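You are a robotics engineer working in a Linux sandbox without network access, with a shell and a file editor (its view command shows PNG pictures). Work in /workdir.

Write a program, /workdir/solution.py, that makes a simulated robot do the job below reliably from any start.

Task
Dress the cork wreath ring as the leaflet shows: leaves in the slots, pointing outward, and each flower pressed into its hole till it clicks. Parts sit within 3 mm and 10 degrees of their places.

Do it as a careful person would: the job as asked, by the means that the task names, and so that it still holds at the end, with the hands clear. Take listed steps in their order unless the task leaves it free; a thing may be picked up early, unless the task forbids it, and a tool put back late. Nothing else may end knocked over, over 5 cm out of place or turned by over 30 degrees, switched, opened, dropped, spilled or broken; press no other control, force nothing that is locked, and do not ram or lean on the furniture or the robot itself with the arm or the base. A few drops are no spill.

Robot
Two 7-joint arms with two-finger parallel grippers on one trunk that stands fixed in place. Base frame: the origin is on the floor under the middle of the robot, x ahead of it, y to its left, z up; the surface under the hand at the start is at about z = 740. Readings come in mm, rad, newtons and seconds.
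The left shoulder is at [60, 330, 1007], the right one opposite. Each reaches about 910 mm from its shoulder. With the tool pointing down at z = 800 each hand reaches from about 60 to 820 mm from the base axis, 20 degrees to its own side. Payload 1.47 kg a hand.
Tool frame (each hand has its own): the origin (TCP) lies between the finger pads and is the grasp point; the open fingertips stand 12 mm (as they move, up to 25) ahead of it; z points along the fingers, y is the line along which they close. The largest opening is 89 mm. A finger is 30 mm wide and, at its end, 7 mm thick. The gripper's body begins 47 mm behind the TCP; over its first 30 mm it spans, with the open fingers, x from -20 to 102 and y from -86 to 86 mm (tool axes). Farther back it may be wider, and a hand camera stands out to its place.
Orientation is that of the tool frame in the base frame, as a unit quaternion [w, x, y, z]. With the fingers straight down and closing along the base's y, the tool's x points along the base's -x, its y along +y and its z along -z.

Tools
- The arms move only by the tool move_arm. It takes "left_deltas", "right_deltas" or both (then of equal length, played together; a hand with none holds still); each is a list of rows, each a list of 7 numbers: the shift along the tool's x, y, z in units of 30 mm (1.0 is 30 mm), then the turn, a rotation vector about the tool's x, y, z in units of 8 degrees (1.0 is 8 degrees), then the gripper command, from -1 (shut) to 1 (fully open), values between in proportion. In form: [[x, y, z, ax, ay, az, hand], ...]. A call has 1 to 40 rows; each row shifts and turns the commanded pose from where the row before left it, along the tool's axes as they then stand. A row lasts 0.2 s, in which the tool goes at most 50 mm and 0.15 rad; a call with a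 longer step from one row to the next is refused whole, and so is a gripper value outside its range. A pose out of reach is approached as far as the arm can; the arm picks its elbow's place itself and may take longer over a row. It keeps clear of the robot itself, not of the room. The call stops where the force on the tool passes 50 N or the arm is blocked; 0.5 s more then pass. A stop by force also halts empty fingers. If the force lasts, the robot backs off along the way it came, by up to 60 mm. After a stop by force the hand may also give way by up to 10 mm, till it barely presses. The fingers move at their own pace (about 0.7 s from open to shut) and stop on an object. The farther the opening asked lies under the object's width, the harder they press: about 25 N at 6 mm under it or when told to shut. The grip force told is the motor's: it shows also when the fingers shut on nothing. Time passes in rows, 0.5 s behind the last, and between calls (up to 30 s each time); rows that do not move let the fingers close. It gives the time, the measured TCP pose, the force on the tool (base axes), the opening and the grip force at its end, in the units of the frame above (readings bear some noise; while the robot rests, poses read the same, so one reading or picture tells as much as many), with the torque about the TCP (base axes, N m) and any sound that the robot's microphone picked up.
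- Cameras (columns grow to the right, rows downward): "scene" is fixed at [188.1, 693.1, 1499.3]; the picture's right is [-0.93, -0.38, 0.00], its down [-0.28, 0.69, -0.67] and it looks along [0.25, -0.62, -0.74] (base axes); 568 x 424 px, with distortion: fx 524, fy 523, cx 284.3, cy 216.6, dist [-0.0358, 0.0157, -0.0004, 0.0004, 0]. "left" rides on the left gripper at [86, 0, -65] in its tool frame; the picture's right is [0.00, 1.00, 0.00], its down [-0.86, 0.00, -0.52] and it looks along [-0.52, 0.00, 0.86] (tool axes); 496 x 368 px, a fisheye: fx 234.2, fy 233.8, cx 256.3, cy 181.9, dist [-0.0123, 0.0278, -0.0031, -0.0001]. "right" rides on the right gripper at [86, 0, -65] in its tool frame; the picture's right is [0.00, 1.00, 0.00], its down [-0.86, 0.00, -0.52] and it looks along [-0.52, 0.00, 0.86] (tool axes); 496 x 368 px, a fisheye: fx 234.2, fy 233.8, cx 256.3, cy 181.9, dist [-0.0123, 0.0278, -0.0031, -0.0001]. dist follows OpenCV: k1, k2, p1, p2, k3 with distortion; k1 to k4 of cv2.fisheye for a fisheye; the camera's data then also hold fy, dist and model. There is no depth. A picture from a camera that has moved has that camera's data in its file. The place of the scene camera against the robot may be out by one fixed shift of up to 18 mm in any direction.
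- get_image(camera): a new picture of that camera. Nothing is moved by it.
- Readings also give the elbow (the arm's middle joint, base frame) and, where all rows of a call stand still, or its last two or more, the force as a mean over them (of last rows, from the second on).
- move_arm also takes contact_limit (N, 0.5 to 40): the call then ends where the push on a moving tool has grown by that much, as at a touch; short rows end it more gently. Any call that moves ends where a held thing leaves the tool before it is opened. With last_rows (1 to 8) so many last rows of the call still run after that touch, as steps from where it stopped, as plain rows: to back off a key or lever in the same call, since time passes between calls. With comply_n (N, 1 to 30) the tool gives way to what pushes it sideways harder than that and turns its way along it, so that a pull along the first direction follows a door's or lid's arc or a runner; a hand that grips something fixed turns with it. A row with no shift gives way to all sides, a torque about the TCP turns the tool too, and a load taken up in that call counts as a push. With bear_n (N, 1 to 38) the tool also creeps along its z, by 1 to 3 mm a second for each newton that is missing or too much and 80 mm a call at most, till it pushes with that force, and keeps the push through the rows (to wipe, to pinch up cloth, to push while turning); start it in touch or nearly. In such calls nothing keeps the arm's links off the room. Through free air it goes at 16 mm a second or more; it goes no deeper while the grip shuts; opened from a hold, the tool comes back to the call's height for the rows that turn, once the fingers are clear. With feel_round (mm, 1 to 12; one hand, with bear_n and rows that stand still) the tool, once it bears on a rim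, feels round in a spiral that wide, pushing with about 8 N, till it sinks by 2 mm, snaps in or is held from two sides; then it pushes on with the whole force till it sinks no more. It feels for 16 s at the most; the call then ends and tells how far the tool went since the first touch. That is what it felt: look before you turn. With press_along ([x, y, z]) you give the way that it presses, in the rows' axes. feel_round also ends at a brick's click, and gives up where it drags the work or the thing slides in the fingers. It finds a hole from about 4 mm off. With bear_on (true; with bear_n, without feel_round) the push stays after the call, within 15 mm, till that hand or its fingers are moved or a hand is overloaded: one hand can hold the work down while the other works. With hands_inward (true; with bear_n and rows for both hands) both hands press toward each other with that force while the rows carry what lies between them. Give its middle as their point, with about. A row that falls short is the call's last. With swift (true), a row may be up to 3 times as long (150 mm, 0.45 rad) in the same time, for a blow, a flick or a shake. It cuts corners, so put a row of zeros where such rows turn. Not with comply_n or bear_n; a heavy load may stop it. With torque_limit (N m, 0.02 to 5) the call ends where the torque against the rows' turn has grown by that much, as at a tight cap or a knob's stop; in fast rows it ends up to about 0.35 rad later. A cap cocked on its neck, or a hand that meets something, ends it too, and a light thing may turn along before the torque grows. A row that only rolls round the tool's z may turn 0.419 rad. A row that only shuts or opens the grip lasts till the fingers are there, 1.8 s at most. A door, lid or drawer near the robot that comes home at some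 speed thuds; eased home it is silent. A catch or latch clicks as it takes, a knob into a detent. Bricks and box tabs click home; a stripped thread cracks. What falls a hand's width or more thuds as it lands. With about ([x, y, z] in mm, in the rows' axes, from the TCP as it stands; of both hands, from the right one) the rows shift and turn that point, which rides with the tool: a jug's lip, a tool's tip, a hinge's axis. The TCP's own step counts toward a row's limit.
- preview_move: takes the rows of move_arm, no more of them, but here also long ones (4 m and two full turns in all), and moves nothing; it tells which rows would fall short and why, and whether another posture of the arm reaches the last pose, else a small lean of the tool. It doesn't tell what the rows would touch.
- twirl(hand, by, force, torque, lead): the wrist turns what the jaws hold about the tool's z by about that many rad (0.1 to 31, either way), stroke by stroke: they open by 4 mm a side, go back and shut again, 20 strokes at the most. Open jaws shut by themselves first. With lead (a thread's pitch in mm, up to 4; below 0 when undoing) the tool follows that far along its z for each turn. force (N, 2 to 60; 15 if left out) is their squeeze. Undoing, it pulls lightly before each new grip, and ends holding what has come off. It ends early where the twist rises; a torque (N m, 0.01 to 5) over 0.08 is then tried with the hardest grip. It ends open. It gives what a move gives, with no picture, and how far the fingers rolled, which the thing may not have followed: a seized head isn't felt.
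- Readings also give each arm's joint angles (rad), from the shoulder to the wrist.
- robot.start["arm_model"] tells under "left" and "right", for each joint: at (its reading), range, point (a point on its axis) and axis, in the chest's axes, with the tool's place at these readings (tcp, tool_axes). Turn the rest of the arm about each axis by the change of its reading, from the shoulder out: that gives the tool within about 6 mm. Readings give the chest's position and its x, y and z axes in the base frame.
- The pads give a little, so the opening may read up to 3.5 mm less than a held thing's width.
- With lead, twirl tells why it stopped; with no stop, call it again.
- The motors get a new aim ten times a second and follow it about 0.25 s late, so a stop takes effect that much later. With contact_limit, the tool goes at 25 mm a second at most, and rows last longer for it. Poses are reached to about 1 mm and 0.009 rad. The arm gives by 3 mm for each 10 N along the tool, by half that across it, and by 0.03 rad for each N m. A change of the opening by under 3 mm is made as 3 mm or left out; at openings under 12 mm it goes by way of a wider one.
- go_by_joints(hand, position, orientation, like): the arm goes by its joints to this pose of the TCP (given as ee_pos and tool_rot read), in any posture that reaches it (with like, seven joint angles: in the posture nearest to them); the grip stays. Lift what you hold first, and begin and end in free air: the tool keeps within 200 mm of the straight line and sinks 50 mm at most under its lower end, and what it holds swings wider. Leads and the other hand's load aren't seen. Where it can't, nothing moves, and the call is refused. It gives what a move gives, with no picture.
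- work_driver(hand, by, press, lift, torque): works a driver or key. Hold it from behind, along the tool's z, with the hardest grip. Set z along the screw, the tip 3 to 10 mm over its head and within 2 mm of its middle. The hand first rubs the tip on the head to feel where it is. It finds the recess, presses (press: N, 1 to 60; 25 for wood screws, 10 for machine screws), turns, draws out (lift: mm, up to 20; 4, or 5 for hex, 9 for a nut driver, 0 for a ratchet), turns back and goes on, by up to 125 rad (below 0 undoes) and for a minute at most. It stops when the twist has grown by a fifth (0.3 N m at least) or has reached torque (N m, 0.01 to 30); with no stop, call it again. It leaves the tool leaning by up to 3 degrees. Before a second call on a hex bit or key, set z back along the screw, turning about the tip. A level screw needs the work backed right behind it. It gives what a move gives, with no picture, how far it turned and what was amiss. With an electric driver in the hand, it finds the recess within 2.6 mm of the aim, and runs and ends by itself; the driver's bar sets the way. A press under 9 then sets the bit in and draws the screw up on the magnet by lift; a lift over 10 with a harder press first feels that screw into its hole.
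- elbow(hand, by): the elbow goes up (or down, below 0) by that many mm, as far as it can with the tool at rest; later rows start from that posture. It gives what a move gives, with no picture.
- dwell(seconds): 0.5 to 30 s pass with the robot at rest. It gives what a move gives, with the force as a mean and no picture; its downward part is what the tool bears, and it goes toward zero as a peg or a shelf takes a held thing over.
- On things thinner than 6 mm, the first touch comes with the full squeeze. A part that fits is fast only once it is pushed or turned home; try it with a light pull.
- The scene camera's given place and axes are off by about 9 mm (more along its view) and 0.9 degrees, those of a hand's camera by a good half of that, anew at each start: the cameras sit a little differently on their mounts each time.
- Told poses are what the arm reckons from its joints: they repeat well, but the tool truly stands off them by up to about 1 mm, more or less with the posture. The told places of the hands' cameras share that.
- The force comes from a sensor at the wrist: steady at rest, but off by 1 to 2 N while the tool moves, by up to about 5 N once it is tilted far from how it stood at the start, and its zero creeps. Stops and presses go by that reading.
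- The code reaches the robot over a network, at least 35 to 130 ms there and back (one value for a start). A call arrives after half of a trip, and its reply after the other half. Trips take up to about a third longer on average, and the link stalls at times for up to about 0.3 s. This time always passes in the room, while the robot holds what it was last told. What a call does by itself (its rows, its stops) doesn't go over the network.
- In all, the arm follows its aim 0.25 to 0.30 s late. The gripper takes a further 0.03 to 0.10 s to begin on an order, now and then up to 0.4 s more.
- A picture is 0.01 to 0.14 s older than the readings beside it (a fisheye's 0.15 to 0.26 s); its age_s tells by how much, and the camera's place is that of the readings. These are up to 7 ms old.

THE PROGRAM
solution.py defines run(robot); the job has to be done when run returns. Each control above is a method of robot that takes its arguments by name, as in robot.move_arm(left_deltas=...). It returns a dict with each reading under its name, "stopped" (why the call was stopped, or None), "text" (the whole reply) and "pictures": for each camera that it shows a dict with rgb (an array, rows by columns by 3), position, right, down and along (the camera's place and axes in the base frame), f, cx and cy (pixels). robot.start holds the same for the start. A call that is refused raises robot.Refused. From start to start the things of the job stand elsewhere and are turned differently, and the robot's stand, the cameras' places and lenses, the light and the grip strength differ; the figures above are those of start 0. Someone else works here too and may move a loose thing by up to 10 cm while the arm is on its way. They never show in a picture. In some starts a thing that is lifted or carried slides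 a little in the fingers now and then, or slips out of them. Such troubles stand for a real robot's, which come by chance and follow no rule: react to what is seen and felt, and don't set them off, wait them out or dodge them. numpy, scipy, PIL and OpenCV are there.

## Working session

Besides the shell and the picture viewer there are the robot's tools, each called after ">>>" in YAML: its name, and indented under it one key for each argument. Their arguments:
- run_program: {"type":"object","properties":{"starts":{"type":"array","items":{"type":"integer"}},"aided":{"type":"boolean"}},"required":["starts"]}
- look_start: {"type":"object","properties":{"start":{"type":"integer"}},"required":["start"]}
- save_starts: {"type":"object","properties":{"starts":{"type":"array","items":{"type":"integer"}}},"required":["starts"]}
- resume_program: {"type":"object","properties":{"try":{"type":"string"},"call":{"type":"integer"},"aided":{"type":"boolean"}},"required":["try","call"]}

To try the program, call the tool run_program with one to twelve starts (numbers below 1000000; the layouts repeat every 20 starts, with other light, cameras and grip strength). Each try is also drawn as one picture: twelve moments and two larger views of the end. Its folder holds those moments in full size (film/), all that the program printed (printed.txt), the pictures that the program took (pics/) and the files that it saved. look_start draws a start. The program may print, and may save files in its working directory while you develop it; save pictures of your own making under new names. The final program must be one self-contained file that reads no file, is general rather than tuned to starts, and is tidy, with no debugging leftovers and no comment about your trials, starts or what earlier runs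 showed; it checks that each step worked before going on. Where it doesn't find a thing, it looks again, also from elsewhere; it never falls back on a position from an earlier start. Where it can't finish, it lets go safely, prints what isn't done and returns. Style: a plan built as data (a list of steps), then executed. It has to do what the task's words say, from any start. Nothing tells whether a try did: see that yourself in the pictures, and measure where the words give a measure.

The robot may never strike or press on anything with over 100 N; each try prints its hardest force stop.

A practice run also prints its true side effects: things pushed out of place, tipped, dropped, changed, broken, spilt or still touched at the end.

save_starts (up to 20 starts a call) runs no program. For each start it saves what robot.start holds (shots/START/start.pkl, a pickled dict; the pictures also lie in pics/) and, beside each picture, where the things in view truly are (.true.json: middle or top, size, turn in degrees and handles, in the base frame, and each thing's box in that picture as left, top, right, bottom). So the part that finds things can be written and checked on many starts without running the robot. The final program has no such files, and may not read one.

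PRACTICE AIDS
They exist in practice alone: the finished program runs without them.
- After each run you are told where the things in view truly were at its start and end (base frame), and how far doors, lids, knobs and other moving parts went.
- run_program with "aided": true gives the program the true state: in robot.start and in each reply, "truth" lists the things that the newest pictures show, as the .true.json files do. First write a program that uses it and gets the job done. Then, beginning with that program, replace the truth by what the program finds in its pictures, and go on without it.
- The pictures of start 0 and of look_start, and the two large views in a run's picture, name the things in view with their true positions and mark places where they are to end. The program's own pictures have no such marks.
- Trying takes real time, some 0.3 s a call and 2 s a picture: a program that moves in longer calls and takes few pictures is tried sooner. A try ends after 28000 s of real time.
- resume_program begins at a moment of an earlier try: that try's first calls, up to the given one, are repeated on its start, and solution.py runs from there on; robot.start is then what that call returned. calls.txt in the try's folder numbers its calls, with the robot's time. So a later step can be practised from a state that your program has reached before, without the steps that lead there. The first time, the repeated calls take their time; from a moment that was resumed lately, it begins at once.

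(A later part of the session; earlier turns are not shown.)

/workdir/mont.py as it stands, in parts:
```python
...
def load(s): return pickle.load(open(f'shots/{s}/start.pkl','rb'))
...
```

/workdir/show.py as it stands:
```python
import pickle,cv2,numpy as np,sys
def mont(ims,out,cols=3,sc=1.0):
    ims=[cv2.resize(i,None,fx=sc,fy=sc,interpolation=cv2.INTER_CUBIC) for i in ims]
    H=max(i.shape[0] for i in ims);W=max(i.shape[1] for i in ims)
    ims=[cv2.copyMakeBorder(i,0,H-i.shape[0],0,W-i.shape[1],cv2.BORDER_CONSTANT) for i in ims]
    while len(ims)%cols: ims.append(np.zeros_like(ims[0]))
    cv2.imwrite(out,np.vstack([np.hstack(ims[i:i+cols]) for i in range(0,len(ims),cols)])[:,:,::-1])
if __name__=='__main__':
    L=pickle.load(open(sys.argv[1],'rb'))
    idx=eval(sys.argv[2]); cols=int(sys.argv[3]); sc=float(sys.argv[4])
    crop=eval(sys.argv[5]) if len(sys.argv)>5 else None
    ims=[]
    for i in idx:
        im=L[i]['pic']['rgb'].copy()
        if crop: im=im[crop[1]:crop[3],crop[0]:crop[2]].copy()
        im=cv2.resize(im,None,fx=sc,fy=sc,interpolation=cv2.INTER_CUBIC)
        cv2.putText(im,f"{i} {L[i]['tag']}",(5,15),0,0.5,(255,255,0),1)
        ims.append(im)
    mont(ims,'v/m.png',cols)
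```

>>> run_program:
  starts: [1,3,13,17,7,15]
  aided: true

```text
start 1: the program ran to its end; ended at 106 s after 67 calls; force stops 0; side effects: none; picture: runs/008_start1/film.png
truly, at the start (base frame, mm): cork wreath ring middle [413.0, 34.0, 757.0], turned -97.0 degrees; leaf pick middle [296.0, 386.0, 759.0], turned 25.0 degrees; leaf pick middle [309.0, 282.0, 759.0], turned -92.0 degrees; leaf pick middle [264.0, 482.0, 747.0], turned 159.0 degrees; leaf pick middle [553.0, 467.0, 747.0], turned 7.0 degrees; leaf pick middle [433.0, 384.0, 759.0], turned -92.0 degrees; leaf pick middle [429.0, 277.0, 759.0], turned -92.0 degrees; leaf pick middle [493.0, 382.0, 759.0], turned -92.0 degrees; leaf pick middle [489.0, 275.0, 759.0], turned -92.0 degrees; paper rose middle [286.0, -466.0, 765.0], turned 82.0 degrees; paper poppy middle [496.0, -198.0, 769.0], turned -42.0 degrees; paper dahlia middle [385.0, -446.0, 765.0], turned -87.0 degrees; paper poppy middle [441.0, -357.0, 769.0], turned 38.0 degrees; paper rose middle [292.0, -373.0, 762.0], turned 97.0 degrees; paper dahlia middle [432.0, -282.0, 769.0], turned 118.0 degrees; paper poppy middle [476.0, -443.0, 765.0], turned -75.0 degrees
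truly, at the end (base frame, mm): cork wreath ring middle [413.0, 34.0, 757.0], turned -97.0 degrees; leaf pick middle [296.0, 386.0, 759.0], turned 25.0 degrees; leaf pick middle [309.0, 282.0, 759.0], turned -92.0 degrees; leaf pick middle [264.0, 482.0, 747.0], turned 159.0 degrees; leaf pick middle [553.0, 467.0, 747.0], turned 7.0 degrees; leaf pick middle [433.0, 384.0, 759.0], turned -92.0 degrees; leaf pick middle [429.0, 277.0, 759.0], turned -92.0 degrees; leaf pick middle [493.0, 382.0, 759.0], turned -92.0 degrees; leaf pick middle [489.0, 275.0, 759.0], turned -92.0 degrees; paper rose middle [286.0, -466.0, 765.0], turned 82.0 degrees; paper poppy middle [496.0, -198.0, 769.0], turned -42.0 degrees; paper dahlia middle [385.0, -446.0, 765.0], turned -87.0 degrees; paper poppy middle [441.0, -357.0, 769.0], turned 38.0 degrees; paper rose middle [292.0, -373.0, 762.0], turned 97.0 degrees; paper dahlia middle [432.0, -282.0, 769.0], turned 118.0 degrees; paper poppy middle [476.0, -443.0, 765.0], turned -75.0 degrees
 0.   -0.01  0.    0.01] None 2.5 2.4
jgo right [-0.5 -0.2  0.1] [-0.01 -0.    0.    0.    0.   -0.   -0.  ] None 3.3 4.1
jgo right [ 0.1 -0.3  0.3] [-0.02 -0.    0.01  0.    0.01 -0.   -0.01] None 2.0 1.6
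real 1798357137.7931807 1798357311.2815022 [{'name': 'cork wreath ring', 'centre': [413.0, 34.0, 757.0], 'size': [258.0, 258.0, 34.0], 'yaw': -97.0, 'tilt': 0, 'foot_top_z': [740.0, 774.0]}, {'name': 'leaf pick', 'centre': [296.0, 386.0, 759.0], 'size': [65.0, 29.0, 28.0], 'yaw': 25.0, 'tilt': 0, 'foot_top_z': [745.0, 774.0]}, {'name': 'leaf pick', 'centre': [309.0, 282.0, 759.0], 'size': [65.0, 29.0, 28.0], 'yaw': -92.0, 'tilt': 0, 'foot_top_z': [745.0, 774.0]}, {'name': 'leaf pick', 'centre': [264.0, 482.0, 747.0], 'size': [65.0, 29.0, 28.0], 'yaw': 159.0, 'tilt': 18, 'foot_top_z': [723.0, 770.0]}, {'name': 'leaf pick', 'centre': [553.0, 467.0, 747.0], 'size': [65.0, 29.0, 28.0], 'yaw': 7.0, 'tilt': 18, 'foot_top_z': [723.0, 770.0]}, {'name': 'leaf pick', 'centre': [433.0, 384.0, 759.0], 'size': [65.0, 29.0, 28.0], 'yaw': -92.0, 'tilt': 0, 'foot_top_z': [745.0, 774.0]}, {'name': 'leaf pick', 'centre': [429.0, 277.0, 759.0], 'size': [65.0, 29.0, 28.0], 'yaw': -92.0, 'tilt': 0, 'foot_top_z': [745.0, 774.0]}, {'name': 'leaf pick', 'centre': [493.0, 382.0, 759.0], 'size': [65.0, 29.0, 28.0], 'yaw': -92.0, 'tilt': 0, 'foot_top_z': [745.0, 774.0]}, {'name': 'leaf pick', 'centre': [489.0, 275.0, 759.0], 'size': [65.0, 29.0, 28.0], 'yaw': -92.0, 'tilt': 0, 'foot_top_z': [745.0, 774.0]}, {'name': 'paper rose', 'centre': [286.0, -466.0, 765.0], 'size': [46.0, 46.0, 49.0], 'yaw': 82.0, 'tilt': 0, 'foot_top_z': [740.0, 790.0]}, {'name': 'paper poppy', 'centre': [496.0, -198.0, 769.0], 'size': [46.0, 46.0, 49.0], 'yaw': -42.0, 'tilt': 0, 'foot_top_z': [744.0, 794.0]}, {'name': 'paper dahlia', 'centre': [385.0, -446.0, 765.0], 'size': [46.0, 46.0, 49.0], 'yaw': -87.0, 'tilt': 0, 'foot_top_z': [740.0, 790.0]}, {'name': 'paper poppy', 'centre': [441.0, -357.0, 769.0], 'size': [46.0, 46.0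, 49.0], 'yaw': 38.0, 'tilt': 0, 'foot_top_z': [744.0, 794.0]}, {'name': 'paper rose', 'centre': [292.0, -373.0, 762.0], 'size': [46.0, 46.0, 49.0], 'yaw': 97.0, 'tilt': 88, 'foot_top_z': [728.0, 795.0]}, {'name': 'paper dahlia', 'centre': [432.0, -282.0, 769.0], 'size': [46.0, 46.0, 49.0], 'yaw': 118.0, 'tilt': 0, 'foot_top_z': [744.0, 794.0]}, {'name': 'paper poppy', 'centre': [476.0, -443.0, 765.0], 'size': [46.0, 46.0, 49.0], 'yaw': -75.0, 'tilt': 0, 'foot_top_z': [740.0, 790.0]}]

start 3: the program ran to its end; ended at 103 s after 67 calls; force stops 0; side effects: none; picture: runs/008_start3/film.png
truly, at the start (base frame, mm): cork wreath ring middle [456.0, -20.0, 757.0], turned 24.0 degrees; leaf pick middle [365.0, 350.0, 759.0], turned -90.0 degrees; leaf pick middle [365.0, 243.0, 759.0], turned -90.0 degrees; leaf pick middle [425.0, 389.0, 759.0], turned -48.0 degrees; leaf pick middle [298.0, 330.0, 747.0], turned -128.0 degrees; leaf pick middle [485.0, 350.0, 759.0], turned -90.0 degrees; leaf pick middle [485.0, 243.0, 759.0], turned -90.0 degrees; leaf pick middle [574.0, 315.0, 754.0], turned 154.0 degrees; leaf pick middle [545.0, 243.0, 759.0], turned -90.0 degrees; paper rose middle [311.0, -491.0, 765.0], turned -87.0 degrees; paper poppy middle [583.0, -359.0, 756.0], turned 29.0 degrees; paper dahlia middle [321.0, -405.0, 756.0], turned -117.0 degrees; paper poppy middle [455.0, -425.0, 769.0], turned 30.0 degrees; paper rose middle [380.0, -275.0, 769.0], turned 70.0 degrees; paper dahlia middle [402.0, -509.0, 765.0], turned -103.0 degrees; paper poppy middle [530.0, -425.0, 769.0], turned 150.0 degrees
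truly, at the end (base frame, mm): cork wreath ring middle [456.0, -20.0, 757.0], turned 24.0 degrees; leaf pick middle [365.0, 350.0, 759.0], turned -90.0 degrees; leaf pick middle [365.0, 243.0, 759.0], turned -90.0 degrees; leaf pick middle [425.0, 389.0, 759.0], turned -48.0 degrees; leaf pick middle [298.0, 330.0, 747.0], turned -128.0 degrees; leaf pick middle [485.0, 350.0, 759.0], turned -90.0 degrees; leaf pick middle [485.0, 243.0, 759.0], turned -90.0 degrees; leaf pick middle [574.0, 315.0, 754.0], turned 154.0 degrees; leaf pick middle [545.0, 243.0, 759.0], turned -90.0 degrees; paper rose middle [311.0, -491.0, 765.0], turned -87.0 degrees; paper poppy middle [583.0, -359.0, 756.0], turned 29.0 degrees; paper dahlia middle [321.0, -405.0, 756.0], turned -117.0 degrees; paper poppy middle [455.0, -425.0, 769.0], turned 30.0 degrees; paper rose middle [380.0, -275.0, 769.0], turned 70.0 degrees; paper dahlia middle [402.0, -509.0, 765.0], turned -103.0 degrees; paper poppy middle [530.0, -425.0, 769.0], turned 150.0 degrees
-0.01  0.    0.  ] None 2.4 2.3
jgo right [-0.1 -0.1 -0.4] [ 0.05  0.   -0.05 -0.   -0.02  0.    0.02] None 3.2 3.0
jgo right [-0.1  0.3  0.5] [-0.02 -0.    0.01  0.    0.01 -0.   -0.01] None 1.7 2.8
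real 1798357104.5982435 1798357286.3977766 [{'name': 'cork wreath ring', 'centre': [456.0, -20.0, 757.0], 'size': [258.0, 258.0, 34.0], 'yaw': 24.0, 'tilt': 0, 'foot_top_z': [740.0, 774.0]}, {'name': 'leaf pick', 'centre': [365.0, 350.0, 759.0], 'size': [65.0, 29.0, 28.0], 'yaw': -90.0, 'tilt': 0, 'foot_top_z': [745.0, 774.0]}, {'name': 'leaf pick', 'centre': [365.0, 243.0, 759.0], 'size': [65.0, 29.0, 28.0], 'yaw': -90.0, 'tilt': 0, 'foot_top_z': [745.0, 774.0]}, {'name': 'leaf pick', 'centre': [425.0, 389.0, 759.0], 'size': [65.0, 29.0, 28.0], 'yaw': -48.0, 'tilt': 0, 'foot_top_z': [745.0, 774.0]}, {'name': 'leaf pick', 'centre': [298.0, 330.0, 747.0], 'size': [65.0, 29.0, 28.0], 'yaw': -128.0, 'tilt': 18, 'foot_top_z': [723.0, 770.0]}, {'name': 'leaf pick', 'centre': [485.0, 350.0, 759.0], 'size': [65.0, 29.0, 28.0], 'yaw': -90.0, 'tilt': 0, 'foot_top_z': [745.0, 774.0]}, {'name': 'leaf pick', 'centre': [485.0, 243.0, 759.0], 'size': [65.0, 29.0, 28.0], 'yaw': -90.0, 'tilt': 0, 'foot_top_z': [745.0, 774.0]}, {'name': 'leaf pick', 'centre': [574.0, 315.0, 754.0], 'size': [65.0, 29.0, 28.0], 'yaw': 154.0, 'tilt': 0, 'foot_top_z': [740.0, 769.0]}, {'name': 'leaf pick', 'centre': [545.0, 243.0, 759.0], 'size': [65.0, 29.0, 28.0], 'yaw': -90.0, 'tilt': 0, 'foot_top_z': [745.0, 774.0]}, {'name': 'paper rose', 'centre': [311.0, -491.0, 765.0], 'size': [46.0, 46.0, 49.0], 'yaw': -87.0, 'tilt': 0, 'foot_top_z': [740.0, 790.0]}, {'name': 'paper poppy', 'centre': [583.0, -359.0, 756.0], 'size': [46.0, 46.0, 49.0], 'yaw': 29.0, 'tilt': 53, 'foot_top_z': [717.0, 795.0]}, {'name': 'paper dahlia', 'centre': [321.0, -405.0, 756.0], 'size': [46.0, 46.0, 49.0], 'yaw': -117.0, 'tilt': 54, 'foot_top_z': [715.0, 797.0]}, {'name': 'paper poppy', 'centre': [455.0, -425.0, 769.0], 'size': [46.0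, 46.0, 49.0], 'yaw': 30.0, 'tilt': 0, 'foot_top_z': [744.0, 794.0]}, {'name': 'paper rose', 'centre': [380.0, -275.0, 769.0], 'size': [46.0, 46.0, 49.0], 'yaw': 70.0, 'tilt': 0, 'foot_top_z': [744.0, 794.0]}, {'name': 'paper dahlia', 'centre': [402.0, -509.0, 765.0], 'size': [46.0, 46.0, 49.0], 'yaw': -103.0, 'tilt': 0, 'foot_top_z': [740.0, 790.0]}, {'name': 'paper poppy', 'centre': [530.0, -425.0, 769.0], 'size': [46.0, 46.0, 49.0], 'yaw': 150.0, 'tilt': 0, 'foot_top_z': [744.0, 794.0]}]

start 13: the program ran to its end; ended at 122 s after 67 calls; force stops 0; side effects: none; picture: runs/008_start13/film.png
truly, at the start (base frame, mm): cork wreath ring middle [531.0, -52.0, 757.0], turned 9.0 degrees; leaf pick middle [404.0, 306.0, 759.0], turned -82.0 degrees; leaf pick middle [419.0, 200.0, 759.0], turned -82.0 degrees; leaf pick middle [474.0, 423.0, 747.0], turned -138.0 degrees; leaf pick middle [479.0, 208.0, 759.0], turned -82.0 degrees; leaf pick middle [540.0, 443.0, 751.0], turned 67.0 degrees; leaf pick middle [538.0, 216.0, 759.0], turned -82.0 degrees; leaf pick middle [583.0, 331.0, 759.0], turned -82.0 degrees; leaf pick middle [597.0, 225.0, 759.0], turned -82.0 degrees; paper rose middle [361.0, -381.0, 765.0], turned -80.0 degrees; paper poppy middle [580.0, -275.0, 769.0], turned -50.0 degrees; paper dahlia middle [359.0, -515.0, 765.0], turned 14.0 degrees; paper poppy middle [357.0, -270.0, 765.0], turned 156.0 degrees; paper rose middle [430.0, -275.0, 769.0], turned 70.0 degrees; paper dahlia middle [477.0, -513.0, 765.0], turned -32.0 degrees; paper poppy middle [574.0, -483.0, 756.0], turned -5.0 degrees
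truly, at the end (base frame, mm): cork wreath ring middle [531.0, -52.0, 757.0], turned 9.0 degrees; leaf pick middle [404.0, 306.0, 759.0], turned -82.0 degrees; leaf pick middle [419.0, 200.0, 759.0], turned -82.0 degrees; leaf pick middle [474.0, 423.0, 747.0], turned -138.0 degrees; leaf pick middle [479.0, 208.0, 759.0], turned -82.0 degrees; leaf pick middle [540.0, 443.0, 751.0], turned 67.0 degrees; leaf pick middle [538.0, 216.0, 759.0], turned -82.0 degrees; leaf pick middle [583.0, 331.0, 759.0], turned -82.0 degrees; leaf pick middle [597.0, 225.0, 759.0], turned -82.0 degrees; paper rose middle [361.0, -381.0, 765.0], turned -80.0 degrees; paper poppy middle [580.0, -275.0, 769.0], turned -50.0 degrees; paper dahlia middle [359.0, -515.0, 765.0], turned 14.0 degrees; paper poppy middle [357.0, -270.0, 765.0], turned 156.0 degrees; paper rose middle [430.0, -275.0, 769.0], turned 70.0 degrees; paper dahlia middle [477.0, -513.0, 765.0], turned -32.0 degrees; paper poppy middle [574.0, -483.0, 756.0], turned -5.0 degrees
   -0.01  0.    0.01] None 2.5 2.3
jgo right [ 0.  -0.2 -0.1] [ 0.03  0.   -0.02 -0.   -0.01  0.    0.  ] None 3.3 3.2
jgo right [ 0.5  0.3 -0.1] [-0.02  0.    0.01  0.    0.01 -0.   -0.  ] None 2.5 2.5
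real 1798357104.3584776 1798357301.9776318 [{'name': 'cork wreath ring', 'centre': [531.0, -52.0, 757.0], 'size': [258.0, 258.0, 34.0], 'yaw': 9.0, 'tilt': 0, 'foot_top_z': [740.0, 774.0]}, {'name': 'leaf pick', 'centre': [404.0, 306.0, 759.0], 'size': [65.0, 29.0, 28.0], 'yaw': -82.0, 'tilt': 0, 'foot_top_z': [745.0, 774.0]}, {'name': 'leaf pick', 'centre': [419.0, 200.0, 759.0], 'size': [65.0, 29.0, 28.0], 'yaw': -82.0, 'tilt': 0, 'foot_top_z': [745.0, 774.0]}, {'name': 'leaf pick', 'centre': [474.0, 423.0, 747.0], 'size': [65.0, 29.0, 28.0], 'yaw': -138.0, 'tilt': 18, 'foot_top_z': [723.0, 770.0]}, {'name': 'leaf pick', 'centre': [479.0, 208.0, 759.0], 'size': [65.0, 29.0, 28.0], 'yaw': -82.0, 'tilt': 0, 'foot_top_z': [745.0, 774.0]}, {'name': 'leaf pick', 'centre': [540.0, 443.0, 751.0], 'size': [65.0, 29.0, 28.0], 'yaw': 67.0, 'tilt': 172, 'foot_top_z': [733.0, 770.0]}, {'name': 'leaf pick', 'centre': [538.0, 216.0, 759.0], 'size': [65.0, 29.0, 28.0], 'yaw': -82.0, 'tilt': 0, 'foot_top_z': [745.0, 774.0]}, {'name': 'leaf pick', 'centre': [583.0, 331.0, 759.0], 'size': [65.0, 29.0, 28.0], 'yaw': -82.0, 'tilt': 0, 'foot_top_z': [745.0, 774.0]}, {'name': 'leaf pick', 'centre': [597.0, 225.0, 759.0], 'size': [65.0, 29.0, 28.0], 'yaw': -82.0, 'tilt': 0, 'foot_top_z': [745.0, 774.0]}, {'name': 'paper rose', 'centre': [361.0, -381.0, 765.0], 'size': [46.0, 46.0, 49.0], 'yaw': -80.0, 'tilt': 0, 'foot_top_z': [740.0, 790.0]}, {'name': 'paper poppy', 'centre': [580.0, -275.0, 769.0], 'size': [46.0, 46.0, 49.0], 'yaw': -50.0, 'tilt': 0, 'foot_top_z': [744.0, 794.0]}, {'name': 'paper dahlia', 'centre': [359.0, -515.0, 765.0], 'size': [46.0, 46.0, 49.0], 'yaw': 14.0, 'tilt': 0, 'foot_top_z': [740.0, 790.0]}, {'name': 'paper poppy', 'centre': [357.0, -270.0, 765.0], 'size': [46.0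, 46.0, 49.0], 'yaw': 156.0, 'tilt': 0, 'foot_top_z': [740.0, 790.0]}, {'name': 'paper rose', 'centre': [430.0, -275.0, 769.0], 'size': [46.0, 46.0, 49.0], 'yaw': 70.0, 'tilt': 0, 'foot_top_z': [744.0, 794.0]}, {'name': 'paper dahlia', 'centre': [477.0, -513.0, 765.0], 'size': [46.0, 46.0, 49.0], 'yaw': -32.0, 'tilt': 0, 'foot_top_z': [740.0, 790.0]}, {'name': 'paper poppy', 'centre': [574.0, -483.0, 756.0], 'size': [46.0, 46.0, 49.0], 'yaw': -5.0, 'tilt': 54, 'foot_top_z': [718.0, 793.0]}]

start 17: the program ran to its end; ended at 106 s after 65 calls; force stops 0; side effects: none; picture: runs/008_start17/film.png
truly, at the start (base frame, mm): cork wreath ring middle [580.0, 50.0, 757.0], turned 161.0 degrees; leaf pick middle [455.0, 424.0, 759.0], turned -85.0 degrees; leaf pick middle [465.0, 318.0, 759.0], turned -85.0 degrees; leaf pick middle [521.0, 527.0, 747.0], turned 2.0 degrees; leaf pick middle [400.0, 329.0, 753.0], turned 81.0 degrees; leaf pick middle [575.0, 436.0, 759.0], turned -85.0 degrees; leaf pick middle [585.0, 329.0, 759.0], turned -85.0 degrees; leaf pick middle [662.0, 474.0, 754.0], turned -137.0 degrees; leaf pick middle [645.0, 335.0, 759.0], turned -85.0 degrees; paper rose middle [446.0, -383.0, 756.0], turned 170.0 degrees; paper poppy middle [689.0, -165.0, 756.0], turned -151.0 degrees; paper dahlia middle [480.0, -250.0, 769.0], turned -10.0 degrees; paper poppy middle [551.0, -395.0, 765.0], turned 126.0 degrees; paper rose middle [480.0, -175.0, 769.0], turned 70.0 degrees; paper dahlia middle [555.0, -250.0, 769.0], turned 110.0 degrees; paper poppy middle [689.0, -356.0, 756.0], turned -155.0 degrees
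truly, at the end (base frame, mm): cork wreath ring middle [580.0, 50.0, 757.0], turned 161.0 degrees; leaf pick middle [455.0, 424.0, 759.0], turned -85.0 degrees; leaf pick middle [465.0, 318.0, 759.0], turned -85.0 degrees; leaf pick middle [521.0, 527.0, 747.0], turned 2.0 degrees; leaf pick middle [400.0, 329.0, 753.0], turned 81.0 degrees; leaf pick middle [575.0, 436.0, 759.0], turned -85.0 degrees; leaf pick middle [585.0, 329.0, 759.0], turned -85.0 degrees; leaf pick middle [662.0, 474.0, 754.0], turned -137.0 degrees; leaf pick middle [645.0, 335.0, 759.0], turned -85.0 degrees; paper rose middle [446.0, -383.0, 756.0], turned 170.0 degrees; paper poppy middle [689.0, -165.0, 756.0], turned -151.0 degrees; paper dahlia middle [480.0, -250.0, 769.0], turned -10.0 degrees; paper poppy middle [551.0, -395.0, 765.0], turned 126.0 degrees; paper rose middle [480.0, -175.0, 769.0], turned 70.0 degrees; paper dahlia middle [555.0, -250.0, 769.0], turned 110.0 degrees; paper poppy middle [689.0, -356.0, 756.0], turned -155.0 degrees
0.02  0.01  0.01] None 2.6 2.6
jgo right [ 0.  -0.9  0.7] [-0.01 -0.    0.   -0.    0.01 -0.   -0.01] None 3.3 5.2
jgo right [-0.9 -0.7  0.3] [-0.   -0.01  0.    0.01  0.   -0.01 -0.  ] None 1.9 2.4
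real 1798357140.8889608 1798357322.3783839 [{'name': 'cork wreath ring', 'centre': [580.0, 50.0, 757.0], 'size': [258.0, 258.0, 34.0], 'yaw': 161.0, 'tilt': 0, 'foot_top_z': [740.0, 774.0]}, {'name': 'leaf pick', 'centre': [455.0, 424.0, 759.0], 'size': [65.0, 29.0, 28.0], 'yaw': -85.0, 'tilt': 0, 'foot_top_z': [745.0, 774.0]}, {'name': 'leaf pick', 'centre': [465.0, 318.0, 759.0], 'size': [65.0, 29.0, 28.0], 'yaw': -85.0, 'tilt': 0, 'foot_top_z': [745.0, 774.0]}, {'name': 'leaf pick', 'centre': [521.0, 527.0, 747.0], 'size': [65.0, 29.0, 28.0], 'yaw': 2.0, 'tilt': 18, 'foot_top_z': [723.0, 770.0]}, {'name': 'leaf pick', 'centre': [400.0, 329.0, 753.0], 'size': [65.0, 29.0, 28.0], 'yaw': 81.0, 'tilt': 90, 'foot_top_z': [731.0, 776.0]}, {'name': 'leaf pick', 'centre': [575.0, 436.0, 759.0], 'size': [65.0, 29.0, 28.0], 'yaw': -85.0, 'tilt': 0, 'foot_top_z': [745.0, 774.0]}, {'name': 'leaf pick', 'centre': [585.0, 329.0, 759.0], 'size': [65.0, 29.0, 28.0], 'yaw': -85.0, 'tilt': 0, 'foot_top_z': [745.0, 774.0]}, {'name': 'leaf pick', 'centre': [662.0, 474.0, 754.0], 'size': [65.0, 29.0, 28.0], 'yaw': -137.0, 'tilt': 0, 'foot_top_z': [740.0, 769.0]}, {'name': 'leaf pick', 'centre': [645.0, 335.0, 759.0], 'size': [65.0, 29.0, 28.0], 'yaw': -85.0, 'tilt': 0, 'foot_top_z': [745.0, 774.0]}, {'name': 'paper rose', 'centre': [446.0, -383.0, 756.0], 'size': [46.0, 46.0, 49.0], 'yaw': 170.0, 'tilt': 54, 'foot_top_z': [718.0, 793.0]}, {'name': 'paper poppy', 'centre': [689.0, -165.0, 756.0], 'size': [46.0, 46.0, 49.0], 'yaw': -151.0, 'tilt': 54, 'foot_top_z': [718.0, 793.0]}, {'name': 'paper dahlia', 'centre': [480.0, -250.0, 769.0], 'size': [46.0, 46.0, 49.0], 'yaw': -10.0, 'tilt': 0, 'foot_top_z': [744.0, 794.0]}, {'name': 'paper poppy', 'centre': [551.0, -395.0, 765.0], 'size': [46.0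, 46.0, 49.0], 'yaw': 126.0, 'tilt': 0, 'foot_top_z': [740.0, 790.0]}, {'name': 'paper rose', 'centre': [480.0, -175.0, 769.0], 'size': [46.0, 46.0, 49.0], 'yaw': 70.0, 'tilt': 0, 'foot_top_z': [744.0, 794.0]}, {'name': 'paper dahlia', 'centre': [555.0, -250.0, 769.0], 'size': [46.0, 46.0, 49.0], 'yaw': 110.0, 'tilt': 0, 'foot_top_z': [744.0, 794.0]}, {'name': 'paper poppy', 'centre': [689.0, -356.0, 756.0], 'size': [46.0, 46.0, 49.0], 'yaw': -155.0, 'tilt': 54, 'foot_top_z': [718.0, 793.0]}]

start 7: the program ran to its end; ended at 112 s after 65 calls; force stops 0; side effects: none; picture: runs/008_start7/film.png
truly, at the start (base frame, mm): cork wreath ring middle [567.0, 56.0, 757.0], turned -69.0 degrees; leaf pick middle [465.0, 450.0, 759.0], turned -90.0 degrees; leaf pick middle [465.0, 343.0, 759.0], turned -90.0 degrees; leaf pick middle [545.0, 529.0, 747.0], turned -10.0 degrees; leaf pick middle [396.0, 443.0, 747.0], turned 154.0 degrees; leaf pick middle [585.0, 450.0, 759.0], turned -90.0 degrees; leaf pick middle [585.0, 343.0, 759.0], turned -90.0 degrees; leaf pick middle [674.0, 488.0, 754.0], turned 145.0 degrees; leaf pick middle [645.0, 343.0, 759.0], turned -90.0 degrees; paper rose middle [406.0, -181.0, 765.0], turned 91.0 degrees; paper poppy middle [630.0, -175.0, 769.0], turned -50.0 degrees; paper dahlia middle [425.0, -257.0, 765.0], turned -151.0 degrees; paper poppy middle [555.0, -325.0, 769.0], turned 30.0 degrees; paper rose middle [480.0, -175.0, 769.0], turned 70.0 degrees; paper dahlia middle [555.0, -250.0, 769.0], turned 110.0 degrees; paper poppy middle [610.0, -419.0, 765.0], turned -45.0 degrees
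truly, at the end (base frame, mm): cork wreath ring middle [567.0, 56.0, 757.0], turned -69.0 degrees; leaf pick middle [465.0, 450.0, 759.0], turned -90.0 degrees; leaf pick middle [465.0, 343.0, 759.0], turned -90.0 degrees; leaf pick middle [545.0, 529.0, 747.0], turned -10.0 degrees; leaf pick middle [396.0, 443.0, 747.0], turned 154.0 degrees; leaf pick middle [585.0, 450.0, 759.0], turned -90.0 degrees; leaf pick middle [585.0, 343.0, 759.0], turned -90.0 degrees; leaf pick middle [674.0, 488.0, 754.0], turned 145.0 degrees; leaf pick middle [645.0, 343.0, 759.0], turned -90.0 degrees; paper rose middle [406.0, -181.0, 765.0], turned 91.0 degrees; paper poppy middle [630.0, -175.0, 769.0], turned -50.0 degrees; paper dahlia middle [425.0, -257.0, 765.0], turned -151.0 degrees; paper poppy middle [555.0, -325.0, 769.0], turned 30.0 degrees; paper rose middle [480.0, -175.0, 769.0], turned 70.0 degrees; paper dahlia middle [555.0, -250.0, 769.0], turned 110.0 degrees; paper poppy middle [610.0, -419.0, 765.0], turned -45.0 degrees
01 -0.02  0.    0.01] None 3.5 3.0
jgo right [-0.7 -0.4 -0.6] [-0.01  0.    0.02 -0.    0.    0.   -0.  ] None 3.2 3.3
jgo right [-0.2  0.1 -0.3] [-0.02  0.    0.01 -0.    0.01  0.   -0.01] None 2.3 2.4
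real 1798357103.6590567 1798357295.6951962 [{'name': 'cork wreath ring', 'centre': [567.0, 56.0, 757.0], 'size': [258.0, 258.0, 34.0], 'yaw': -69.0, 'tilt': 0, 'foot_top_z': [740.0, 774.0]}, {'name': 'leaf pick', 'centre': [465.0, 450.0, 759.0], 'size': [65.0, 29.0, 28.0], 'yaw': -90.0, 'tilt': 0, 'foot_top_z': [745.0, 774.0]}, {'name': 'leaf pick', 'centre': [465.0, 343.0, 759.0], 'size': [65.0, 29.0, 28.0], 'yaw': -90.0, 'tilt': 0, 'foot_top_z': [745.0, 774.0]}, {'name': 'leaf pick', 'centre': [545.0, 529.0, 747.0], 'size': [65.0, 29.0, 28.0], 'yaw': -10.0, 'tilt': 18, 'foot_top_z': [723.0, 770.0]}, {'name': 'leaf pick', 'centre': [396.0, 443.0, 747.0], 'size': [65.0, 29.0, 28.0], 'yaw': 154.0, 'tilt': 18, 'foot_top_z': [723.0, 770.0]}, {'name': 'leaf pick', 'centre': [585.0, 450.0, 759.0], 'size': [65.0, 29.0, 28.0], 'yaw': -90.0, 'tilt': 0, 'foot_top_z': [745.0, 774.0]}, {'name': 'leaf pick', 'centre': [585.0, 343.0, 759.0], 'size': [65.0, 29.0, 28.0], 'yaw': -90.0, 'tilt': 0, 'foot_top_z': [745.0, 774.0]}, {'name': 'leaf pick', 'centre': [674.0, 488.0, 754.0], 'size': [65.0, 29.0, 28.0], 'yaw': 145.0, 'tilt': 1, 'foot_top_z': [739.0, 769.0]}, {'name': 'leaf pick', 'centre': [645.0, 343.0, 759.0], 'size': [65.0, 29.0, 28.0], 'yaw': -90.0, 'tilt': 0, 'foot_top_z': [745.0, 774.0]}, {'name': 'paper rose', 'centre': [406.0, -181.0, 765.0], 'size': [46.0, 46.0, 49.0], 'yaw': 91.0, 'tilt': 0, 'foot_top_z': [740.0, 790.0]}, {'name': 'paper poppy', 'centre': [630.0, -175.0, 769.0], 'size': [46.0, 46.0, 49.0], 'yaw': -50.0, 'tilt': 0, 'foot_top_z': [744.0, 794.0]}, {'name': 'paper dahlia', 'centre': [425.0, -257.0, 765.0], 'size': [46.0, 46.0, 49.0], 'yaw': -151.0, 'tilt': 0, 'foot_top_z': [740.0, 790.0]}, {'name': 'paper poppy', 'centre': [555.0, -325.0, 769.0], 'size': [46.0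, 46.0, 49.0], 'yaw': 30.0, 'tilt': 0, 'foot_top_z': [744.0, 794.0]}, {'name': 'paper rose', 'centre': [480.0, -175.0, 769.0], 'size': [46.0, 46.0, 49.0], 'yaw': 70.0, 'tilt': 0, 'foot_top_z': [744.0, 794.0]}, {'name': 'paper dahlia', 'centre': [555.0, -250.0, 769.0], 'size': [46.0, 46.0, 49.0], 'yaw': 110.0, 'tilt': 0, 'foot_top_z': [744.0, 794.0]}, {'name': 'paper poppy', 'centre': [610.0, -419.0, 765.0], 'size': [46.0, 46.0, 49.0], 'yaw': -45.0, 'tilt': 0, 'foot_top_z': [740.0, 790.0]}]

start 15: the program ran to its end; ended at 101 s after 65 calls; force stops 0; side effects: none; picture: runs/008_start15/film.png
truly, at the start (base frame, mm): cork wreath ring middle [536.0, -79.0, 757.0], turned 24.0 degrees; leaf pick middle [415.0, 300.0, 759.0], turned -90.0 degrees; leaf pick middle [330.0, 153.0, 751.0], turned -109.0 degrees; leaf pick middle [355.0, 381.0, 747.0], turned 150.0 degrees; leaf pick middle [355.0, 273.0, 747.0], turned -122.0 degrees; leaf pick middle [535.0, 300.0, 759.0], turned -90.0 degrees; leaf pick middle [535.0, 193.0, 759.0], turned -90.0 degrees; leaf pick middle [595.0, 300.0, 759.0], turned -90.0 degrees; leaf pick middle [624.0, 160.0, 754.0], turned 146.0 degrees; paper rose middle [414.0, -568.0, 765.0], turned 139.0 degrees; paper poppy middle [580.0, -325.0, 769.0], turned -50.0 degrees; paper dahlia middle [372.0, -489.0, 756.0], turned 125.0 degrees; paper poppy middle [588.0, -565.0, 765.0], turned -4.0 degrees; paper rose middle [430.0, -325.0, 769.0], turned 70.0 degrees; paper dahlia middle [505.0, -400.0, 769.0], turned 110.0 degrees; paper poppy middle [580.0, -475.0, 769.0], turned 150.0 degrees
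truly, at the end (base frame, mm): cork wreath ring middle [536.0, -79.0, 757.0], turned 24.0 degrees; leaf pick middle [415.0, 300.0, 759.0], turned -90.0 degrees; leaf pick middle [330.0, 153.0, 751.0], turned -109.0 degrees; leaf pick middle [355.0, 381.0, 747.0], turned 150.0 degrees; leaf pick middle [355.0, 273.0, 747.0], turned -122.0 degrees; leaf pick middle [535.0, 300.0, 759.0], turned -90.0 degrees; leaf pick middle [535.0, 193.0, 759.0], turned -90.0 degrees; leaf pick middle [595.0, 300.0, 759.0], turned -90.0 degrees; leaf pick middle [624.0, 160.0, 754.0], turned 146.0 degrees; paper rose middle [414.0, -568.0, 765.0], turned 139.0 degrees; paper poppy middle [580.0, -325.0, 769.0], turned -50.0 degrees; paper dahlia middle [372.0, -489.0, 756.0], turned 125.0 degrees; paper poppy middle [588.0, -565.0, 765.0], turned -4.0 degrees; paper rose middle [430.0, -325.0, 769.0], turned 70.0 degrees; paper dahlia middle [505.0, -400.0, 769.0], turned 110.0 degrees; paper poppy middle [580.0, -475.0, 769.0], turned 150.0 degrees
.01  0.    0.01] None 2.5 2.4
jgo right [-0.4 -0.5 -0.4] [ 0.    0.   -0.01 -0.    0.    0.   -0.01] None 3.2 3.1
jgo right [ 0.2 -0.2  0.3] [-0.02 -0.    0.01  0.    0.01 -0.   -0.01] None 1.9 1.9
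real 1798357104.4903414 1798357292.7502086 [{'name': 'cork wreath ring', 'centre': [536.0, -79.0, 757.0], 'size': [258.0, 258.0, 34.0], 'yaw': 24.0, 'tilt': 0, 'foot_top_z': [740.0, 774.0]}, {'name': 'leaf pick', 'centre': [415.0, 300.0, 759.0], 'size': [65.0, 29.0, 28.0], 'yaw': -90.0, 'tilt': 0, 'foot_top_z': [745.0, 774.0]}, {'name': 'leaf pick', 'centre': [330.0, 153.0, 751.0], 'size': [65.0, 29.0, 28.0], 'yaw': -109.0, 'tilt': 172, 'foot_top_z': [733.0, 770.0]}, {'name': 'leaf pick', 'centre': [355.0, 381.0, 747.0], 'size': [65.0, 29.0, 28.0], 'yaw': 150.0, 'tilt': 18, 'foot_top_z': [723.0, 770.0]}, {'name': 'leaf pick', 'centre': [355.0, 273.0, 747.0], 'size': [65.0, 29.0, 28.0], 'yaw': -122.0, 'tilt': 18, 'foot_top_z': [723.0, 770.0]}, {'name': 'leaf pick', 'centre': [535.0, 300.0, 759.0], 'size': [65.0, 29.0, 28.0], 'yaw': -90.0, 'tilt': 0, 'foot_top_z': [745.0, 774.0]}, {'name': 'leaf pick', 'centre': [535.0, 193.0, 759.0], 'size': [65.0, 29.0, 28.0], 'yaw': -90.0, 'tilt': 0, 'foot_top_z': [745.0, 774.0]}, {'name': 'leaf pick', 'centre': [595.0, 300.0, 759.0], 'size': [65.0, 29.0, 28.0], 'yaw': -90.0, 'tilt': 0, 'foot_top_z': [745.0, 774.0]}, {'name': 'leaf pick', 'centre': [624.0, 160.0, 754.0], 'size': [65.0, 29.0, 28.0], 'yaw': 146.0, 'tilt': 0, 'foot_top_z': [740.0, 769.0]}, {'name': 'paper rose', 'centre': [414.0, -568.0, 765.0], 'size': [46.0, 46.0, 49.0], 'yaw': 139.0, 'tilt': 0, 'foot_top_z': [740.0, 790.0]}, {'name': 'paper poppy', 'centre': [580.0, -325.0, 769.0], 'size': [46.0, 46.0, 49.0], 'yaw': -50.0, 'tilt': 0, 'foot_top_z': [744.0, 794.0]}, {'name': 'paper dahlia', 'centre': [372.0, -489.0, 756.0], 'size': [46.0, 46.0, 49.0], 'yaw': 125.0, 'tilt': 54, 'foot_top_z': [715.0, 797.0]}, {'name': 'paper poppy', 'centre': [588.0, -565.0, 765.0], 'size':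 [46.0, 46.0, 49.0], 'yaw': -4.0, 'tilt': 0, 'foot_top_z': [740.0, 790.0]}, {'name': 'paper rose', 'centre': [430.0, -325.0, 769.0], 'size': [46.0, 46.0, 49.0], 'yaw': 70.0, 'tilt': 0, 'foot_top_z': [744.0, 794.0]}, {'name': 'paper dahlia', 'centre': [505.0, -400.0, 769.0], 'size': [46.0, 46.0, 49.0], 'yaw': 110.0, 'tilt': 0, 'foot_top_z': [744.0, 794.0]}, {'name': 'paper poppy', 'centre': [580.0, -475.0, 769.0], 'size': [46.0, 46.0, 49.0], 'yaw': 150.0, 'tilt': 0, 'foot_top_z': [744.0, 794.0]}]
```

```bash
cd /workdir; for d in runs/00[89]* runs/01*; do echo $d; grep -E "^real|refused" $d/printed.txt | cut -c1-50; done
```

```text
runs/008_start1
real 1798357137.7931807 1798357311.2815022 [{'name
runs/008_start13
real 1798357104.3584776 1798357301.9776318 [{'name
runs/008_start15
refused it found no way there; nothing moved
real 1798357104.4903414 1798357292.7502086 [{'name
runs/008_start17
refused it found no way there; nothing moved
real 1798357140.8889608 1798357322.3783839 [{'name
runs/008_start3
real 1798357104.5982435 1798357286.3977766 [{'name
runs/008_start7
refused it found no way there; nothing moved
real 1798357103.6590567 1798357295.6951962 [{'name
runs/01*grep: runs/01*/printed.txt: No such file or directory
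```

```bash
cd /workdir
for s in 15 17 7; do grep -B3 -A1 refused runs/008_start$s/printed.txt | cut -c1-100; done; python3 - <<'E'
import pickle
from show import mont
ims=[]
for s in (1,3,13,17,7,15):
    L=pickle.load(open(f'runs/008_start{s}/log.pkl','rb'))
    print(s,[l['tag'][:9] for l in L if 'cal' in l['tag']])
    ims+=[L[1]['pic']['rgb'],L[3]['pic']['rgb']]
mont(ims,'v/m.png',4,0.9)
E
```

```text
jgo right [ 0.3 -0.3 -0.2] [-0.03  0.    0.03 -0.    0.01  0.   -0.01] None 7.2 10.4
jgo left [0.3 0.5 0.5] [ 0.06 -0.   -0.07 -0.    0.   -0.   -0.  ] None 7.1 10.8
jgo left [0.1 0.  0.4] [-0.06  0.    0.07 -0.   -0.02  0.    0.02] None 7.7 10.0
refused it found no way there; nothing moved
jgo left [-0.   0.4  0.4] [-0.01 -0.    0.01 -0.   -0.01  0.    0.01] None 3.3 3.5
jgo left [-0.2  0.5  0.1] [ 0.01  0.   -0.01 -0.    0.01  0.    0.  ] None 2.7 3.1
jgo left [-0.4  0.5  0.2] [ 0.01 -0.   -0.01  0.   -0.01  0.    0.  ] None 3.3 4.2
jgo left [-0.3  0.   0.4] [-0.   -0.    0.01  0.   -0.   -0.    0.  ] None 2.2 2.3
refused it found no way there; nothing moved
jgo right [ 0.8 -1.3  1.1] [-0. -0.  0. -0.  0.  0. -0.] None 3.3 2.7
jgo left [ 0.9 -0.1 -0.1] [ 0.01  0.   -0.02 -0.01  0.01  0.01 -0.01] None 2.5 2.9
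jgo left [0.1 0.4 0.3] [-0.    0.   -0.01 -0.    0.    0.   -0.  ] None 3.2 5.5
jgo left [0. 0. 0.] [-0.01 -0.    0.01  0.01 -0.   -0.    0.  ] None 2.0 3.0
refused it found no way there; nothing moved
jgo right [ 0.8 -0.7  0.9] [-0.  0.  0. -0. -0.  0. -0.] None 3.4 3.6
1 ['cal 0 20', 'cal 70 0', 'cal 150 0', 'cal 0 20', 'cal 70 0', 'cal 150 0']
3 ['cal 0 20', 'cal 70 0', 'cal 150 0', 'cal 0 20', 'cal 70 0', 'cal 150 0']
13 ['cal 0 20', 'cal 70 0', 'cal 150 0', 'cal 0 20', 'cal 70 0', 'cal 150 0']
17 ['cal 0 20', 'cal 70 0', 'cal 150 0', 'cal 70 0', 'cal 150 0']
7 ['cal 0 20', 'cal 70 0', 'cal 150 0', 'cal 70 0', 'cal 150 0']
15 ['cal 70 0', 'cal 150 0', 'cal 0 20', 'cal 70 0', 'cal 150 0']
```

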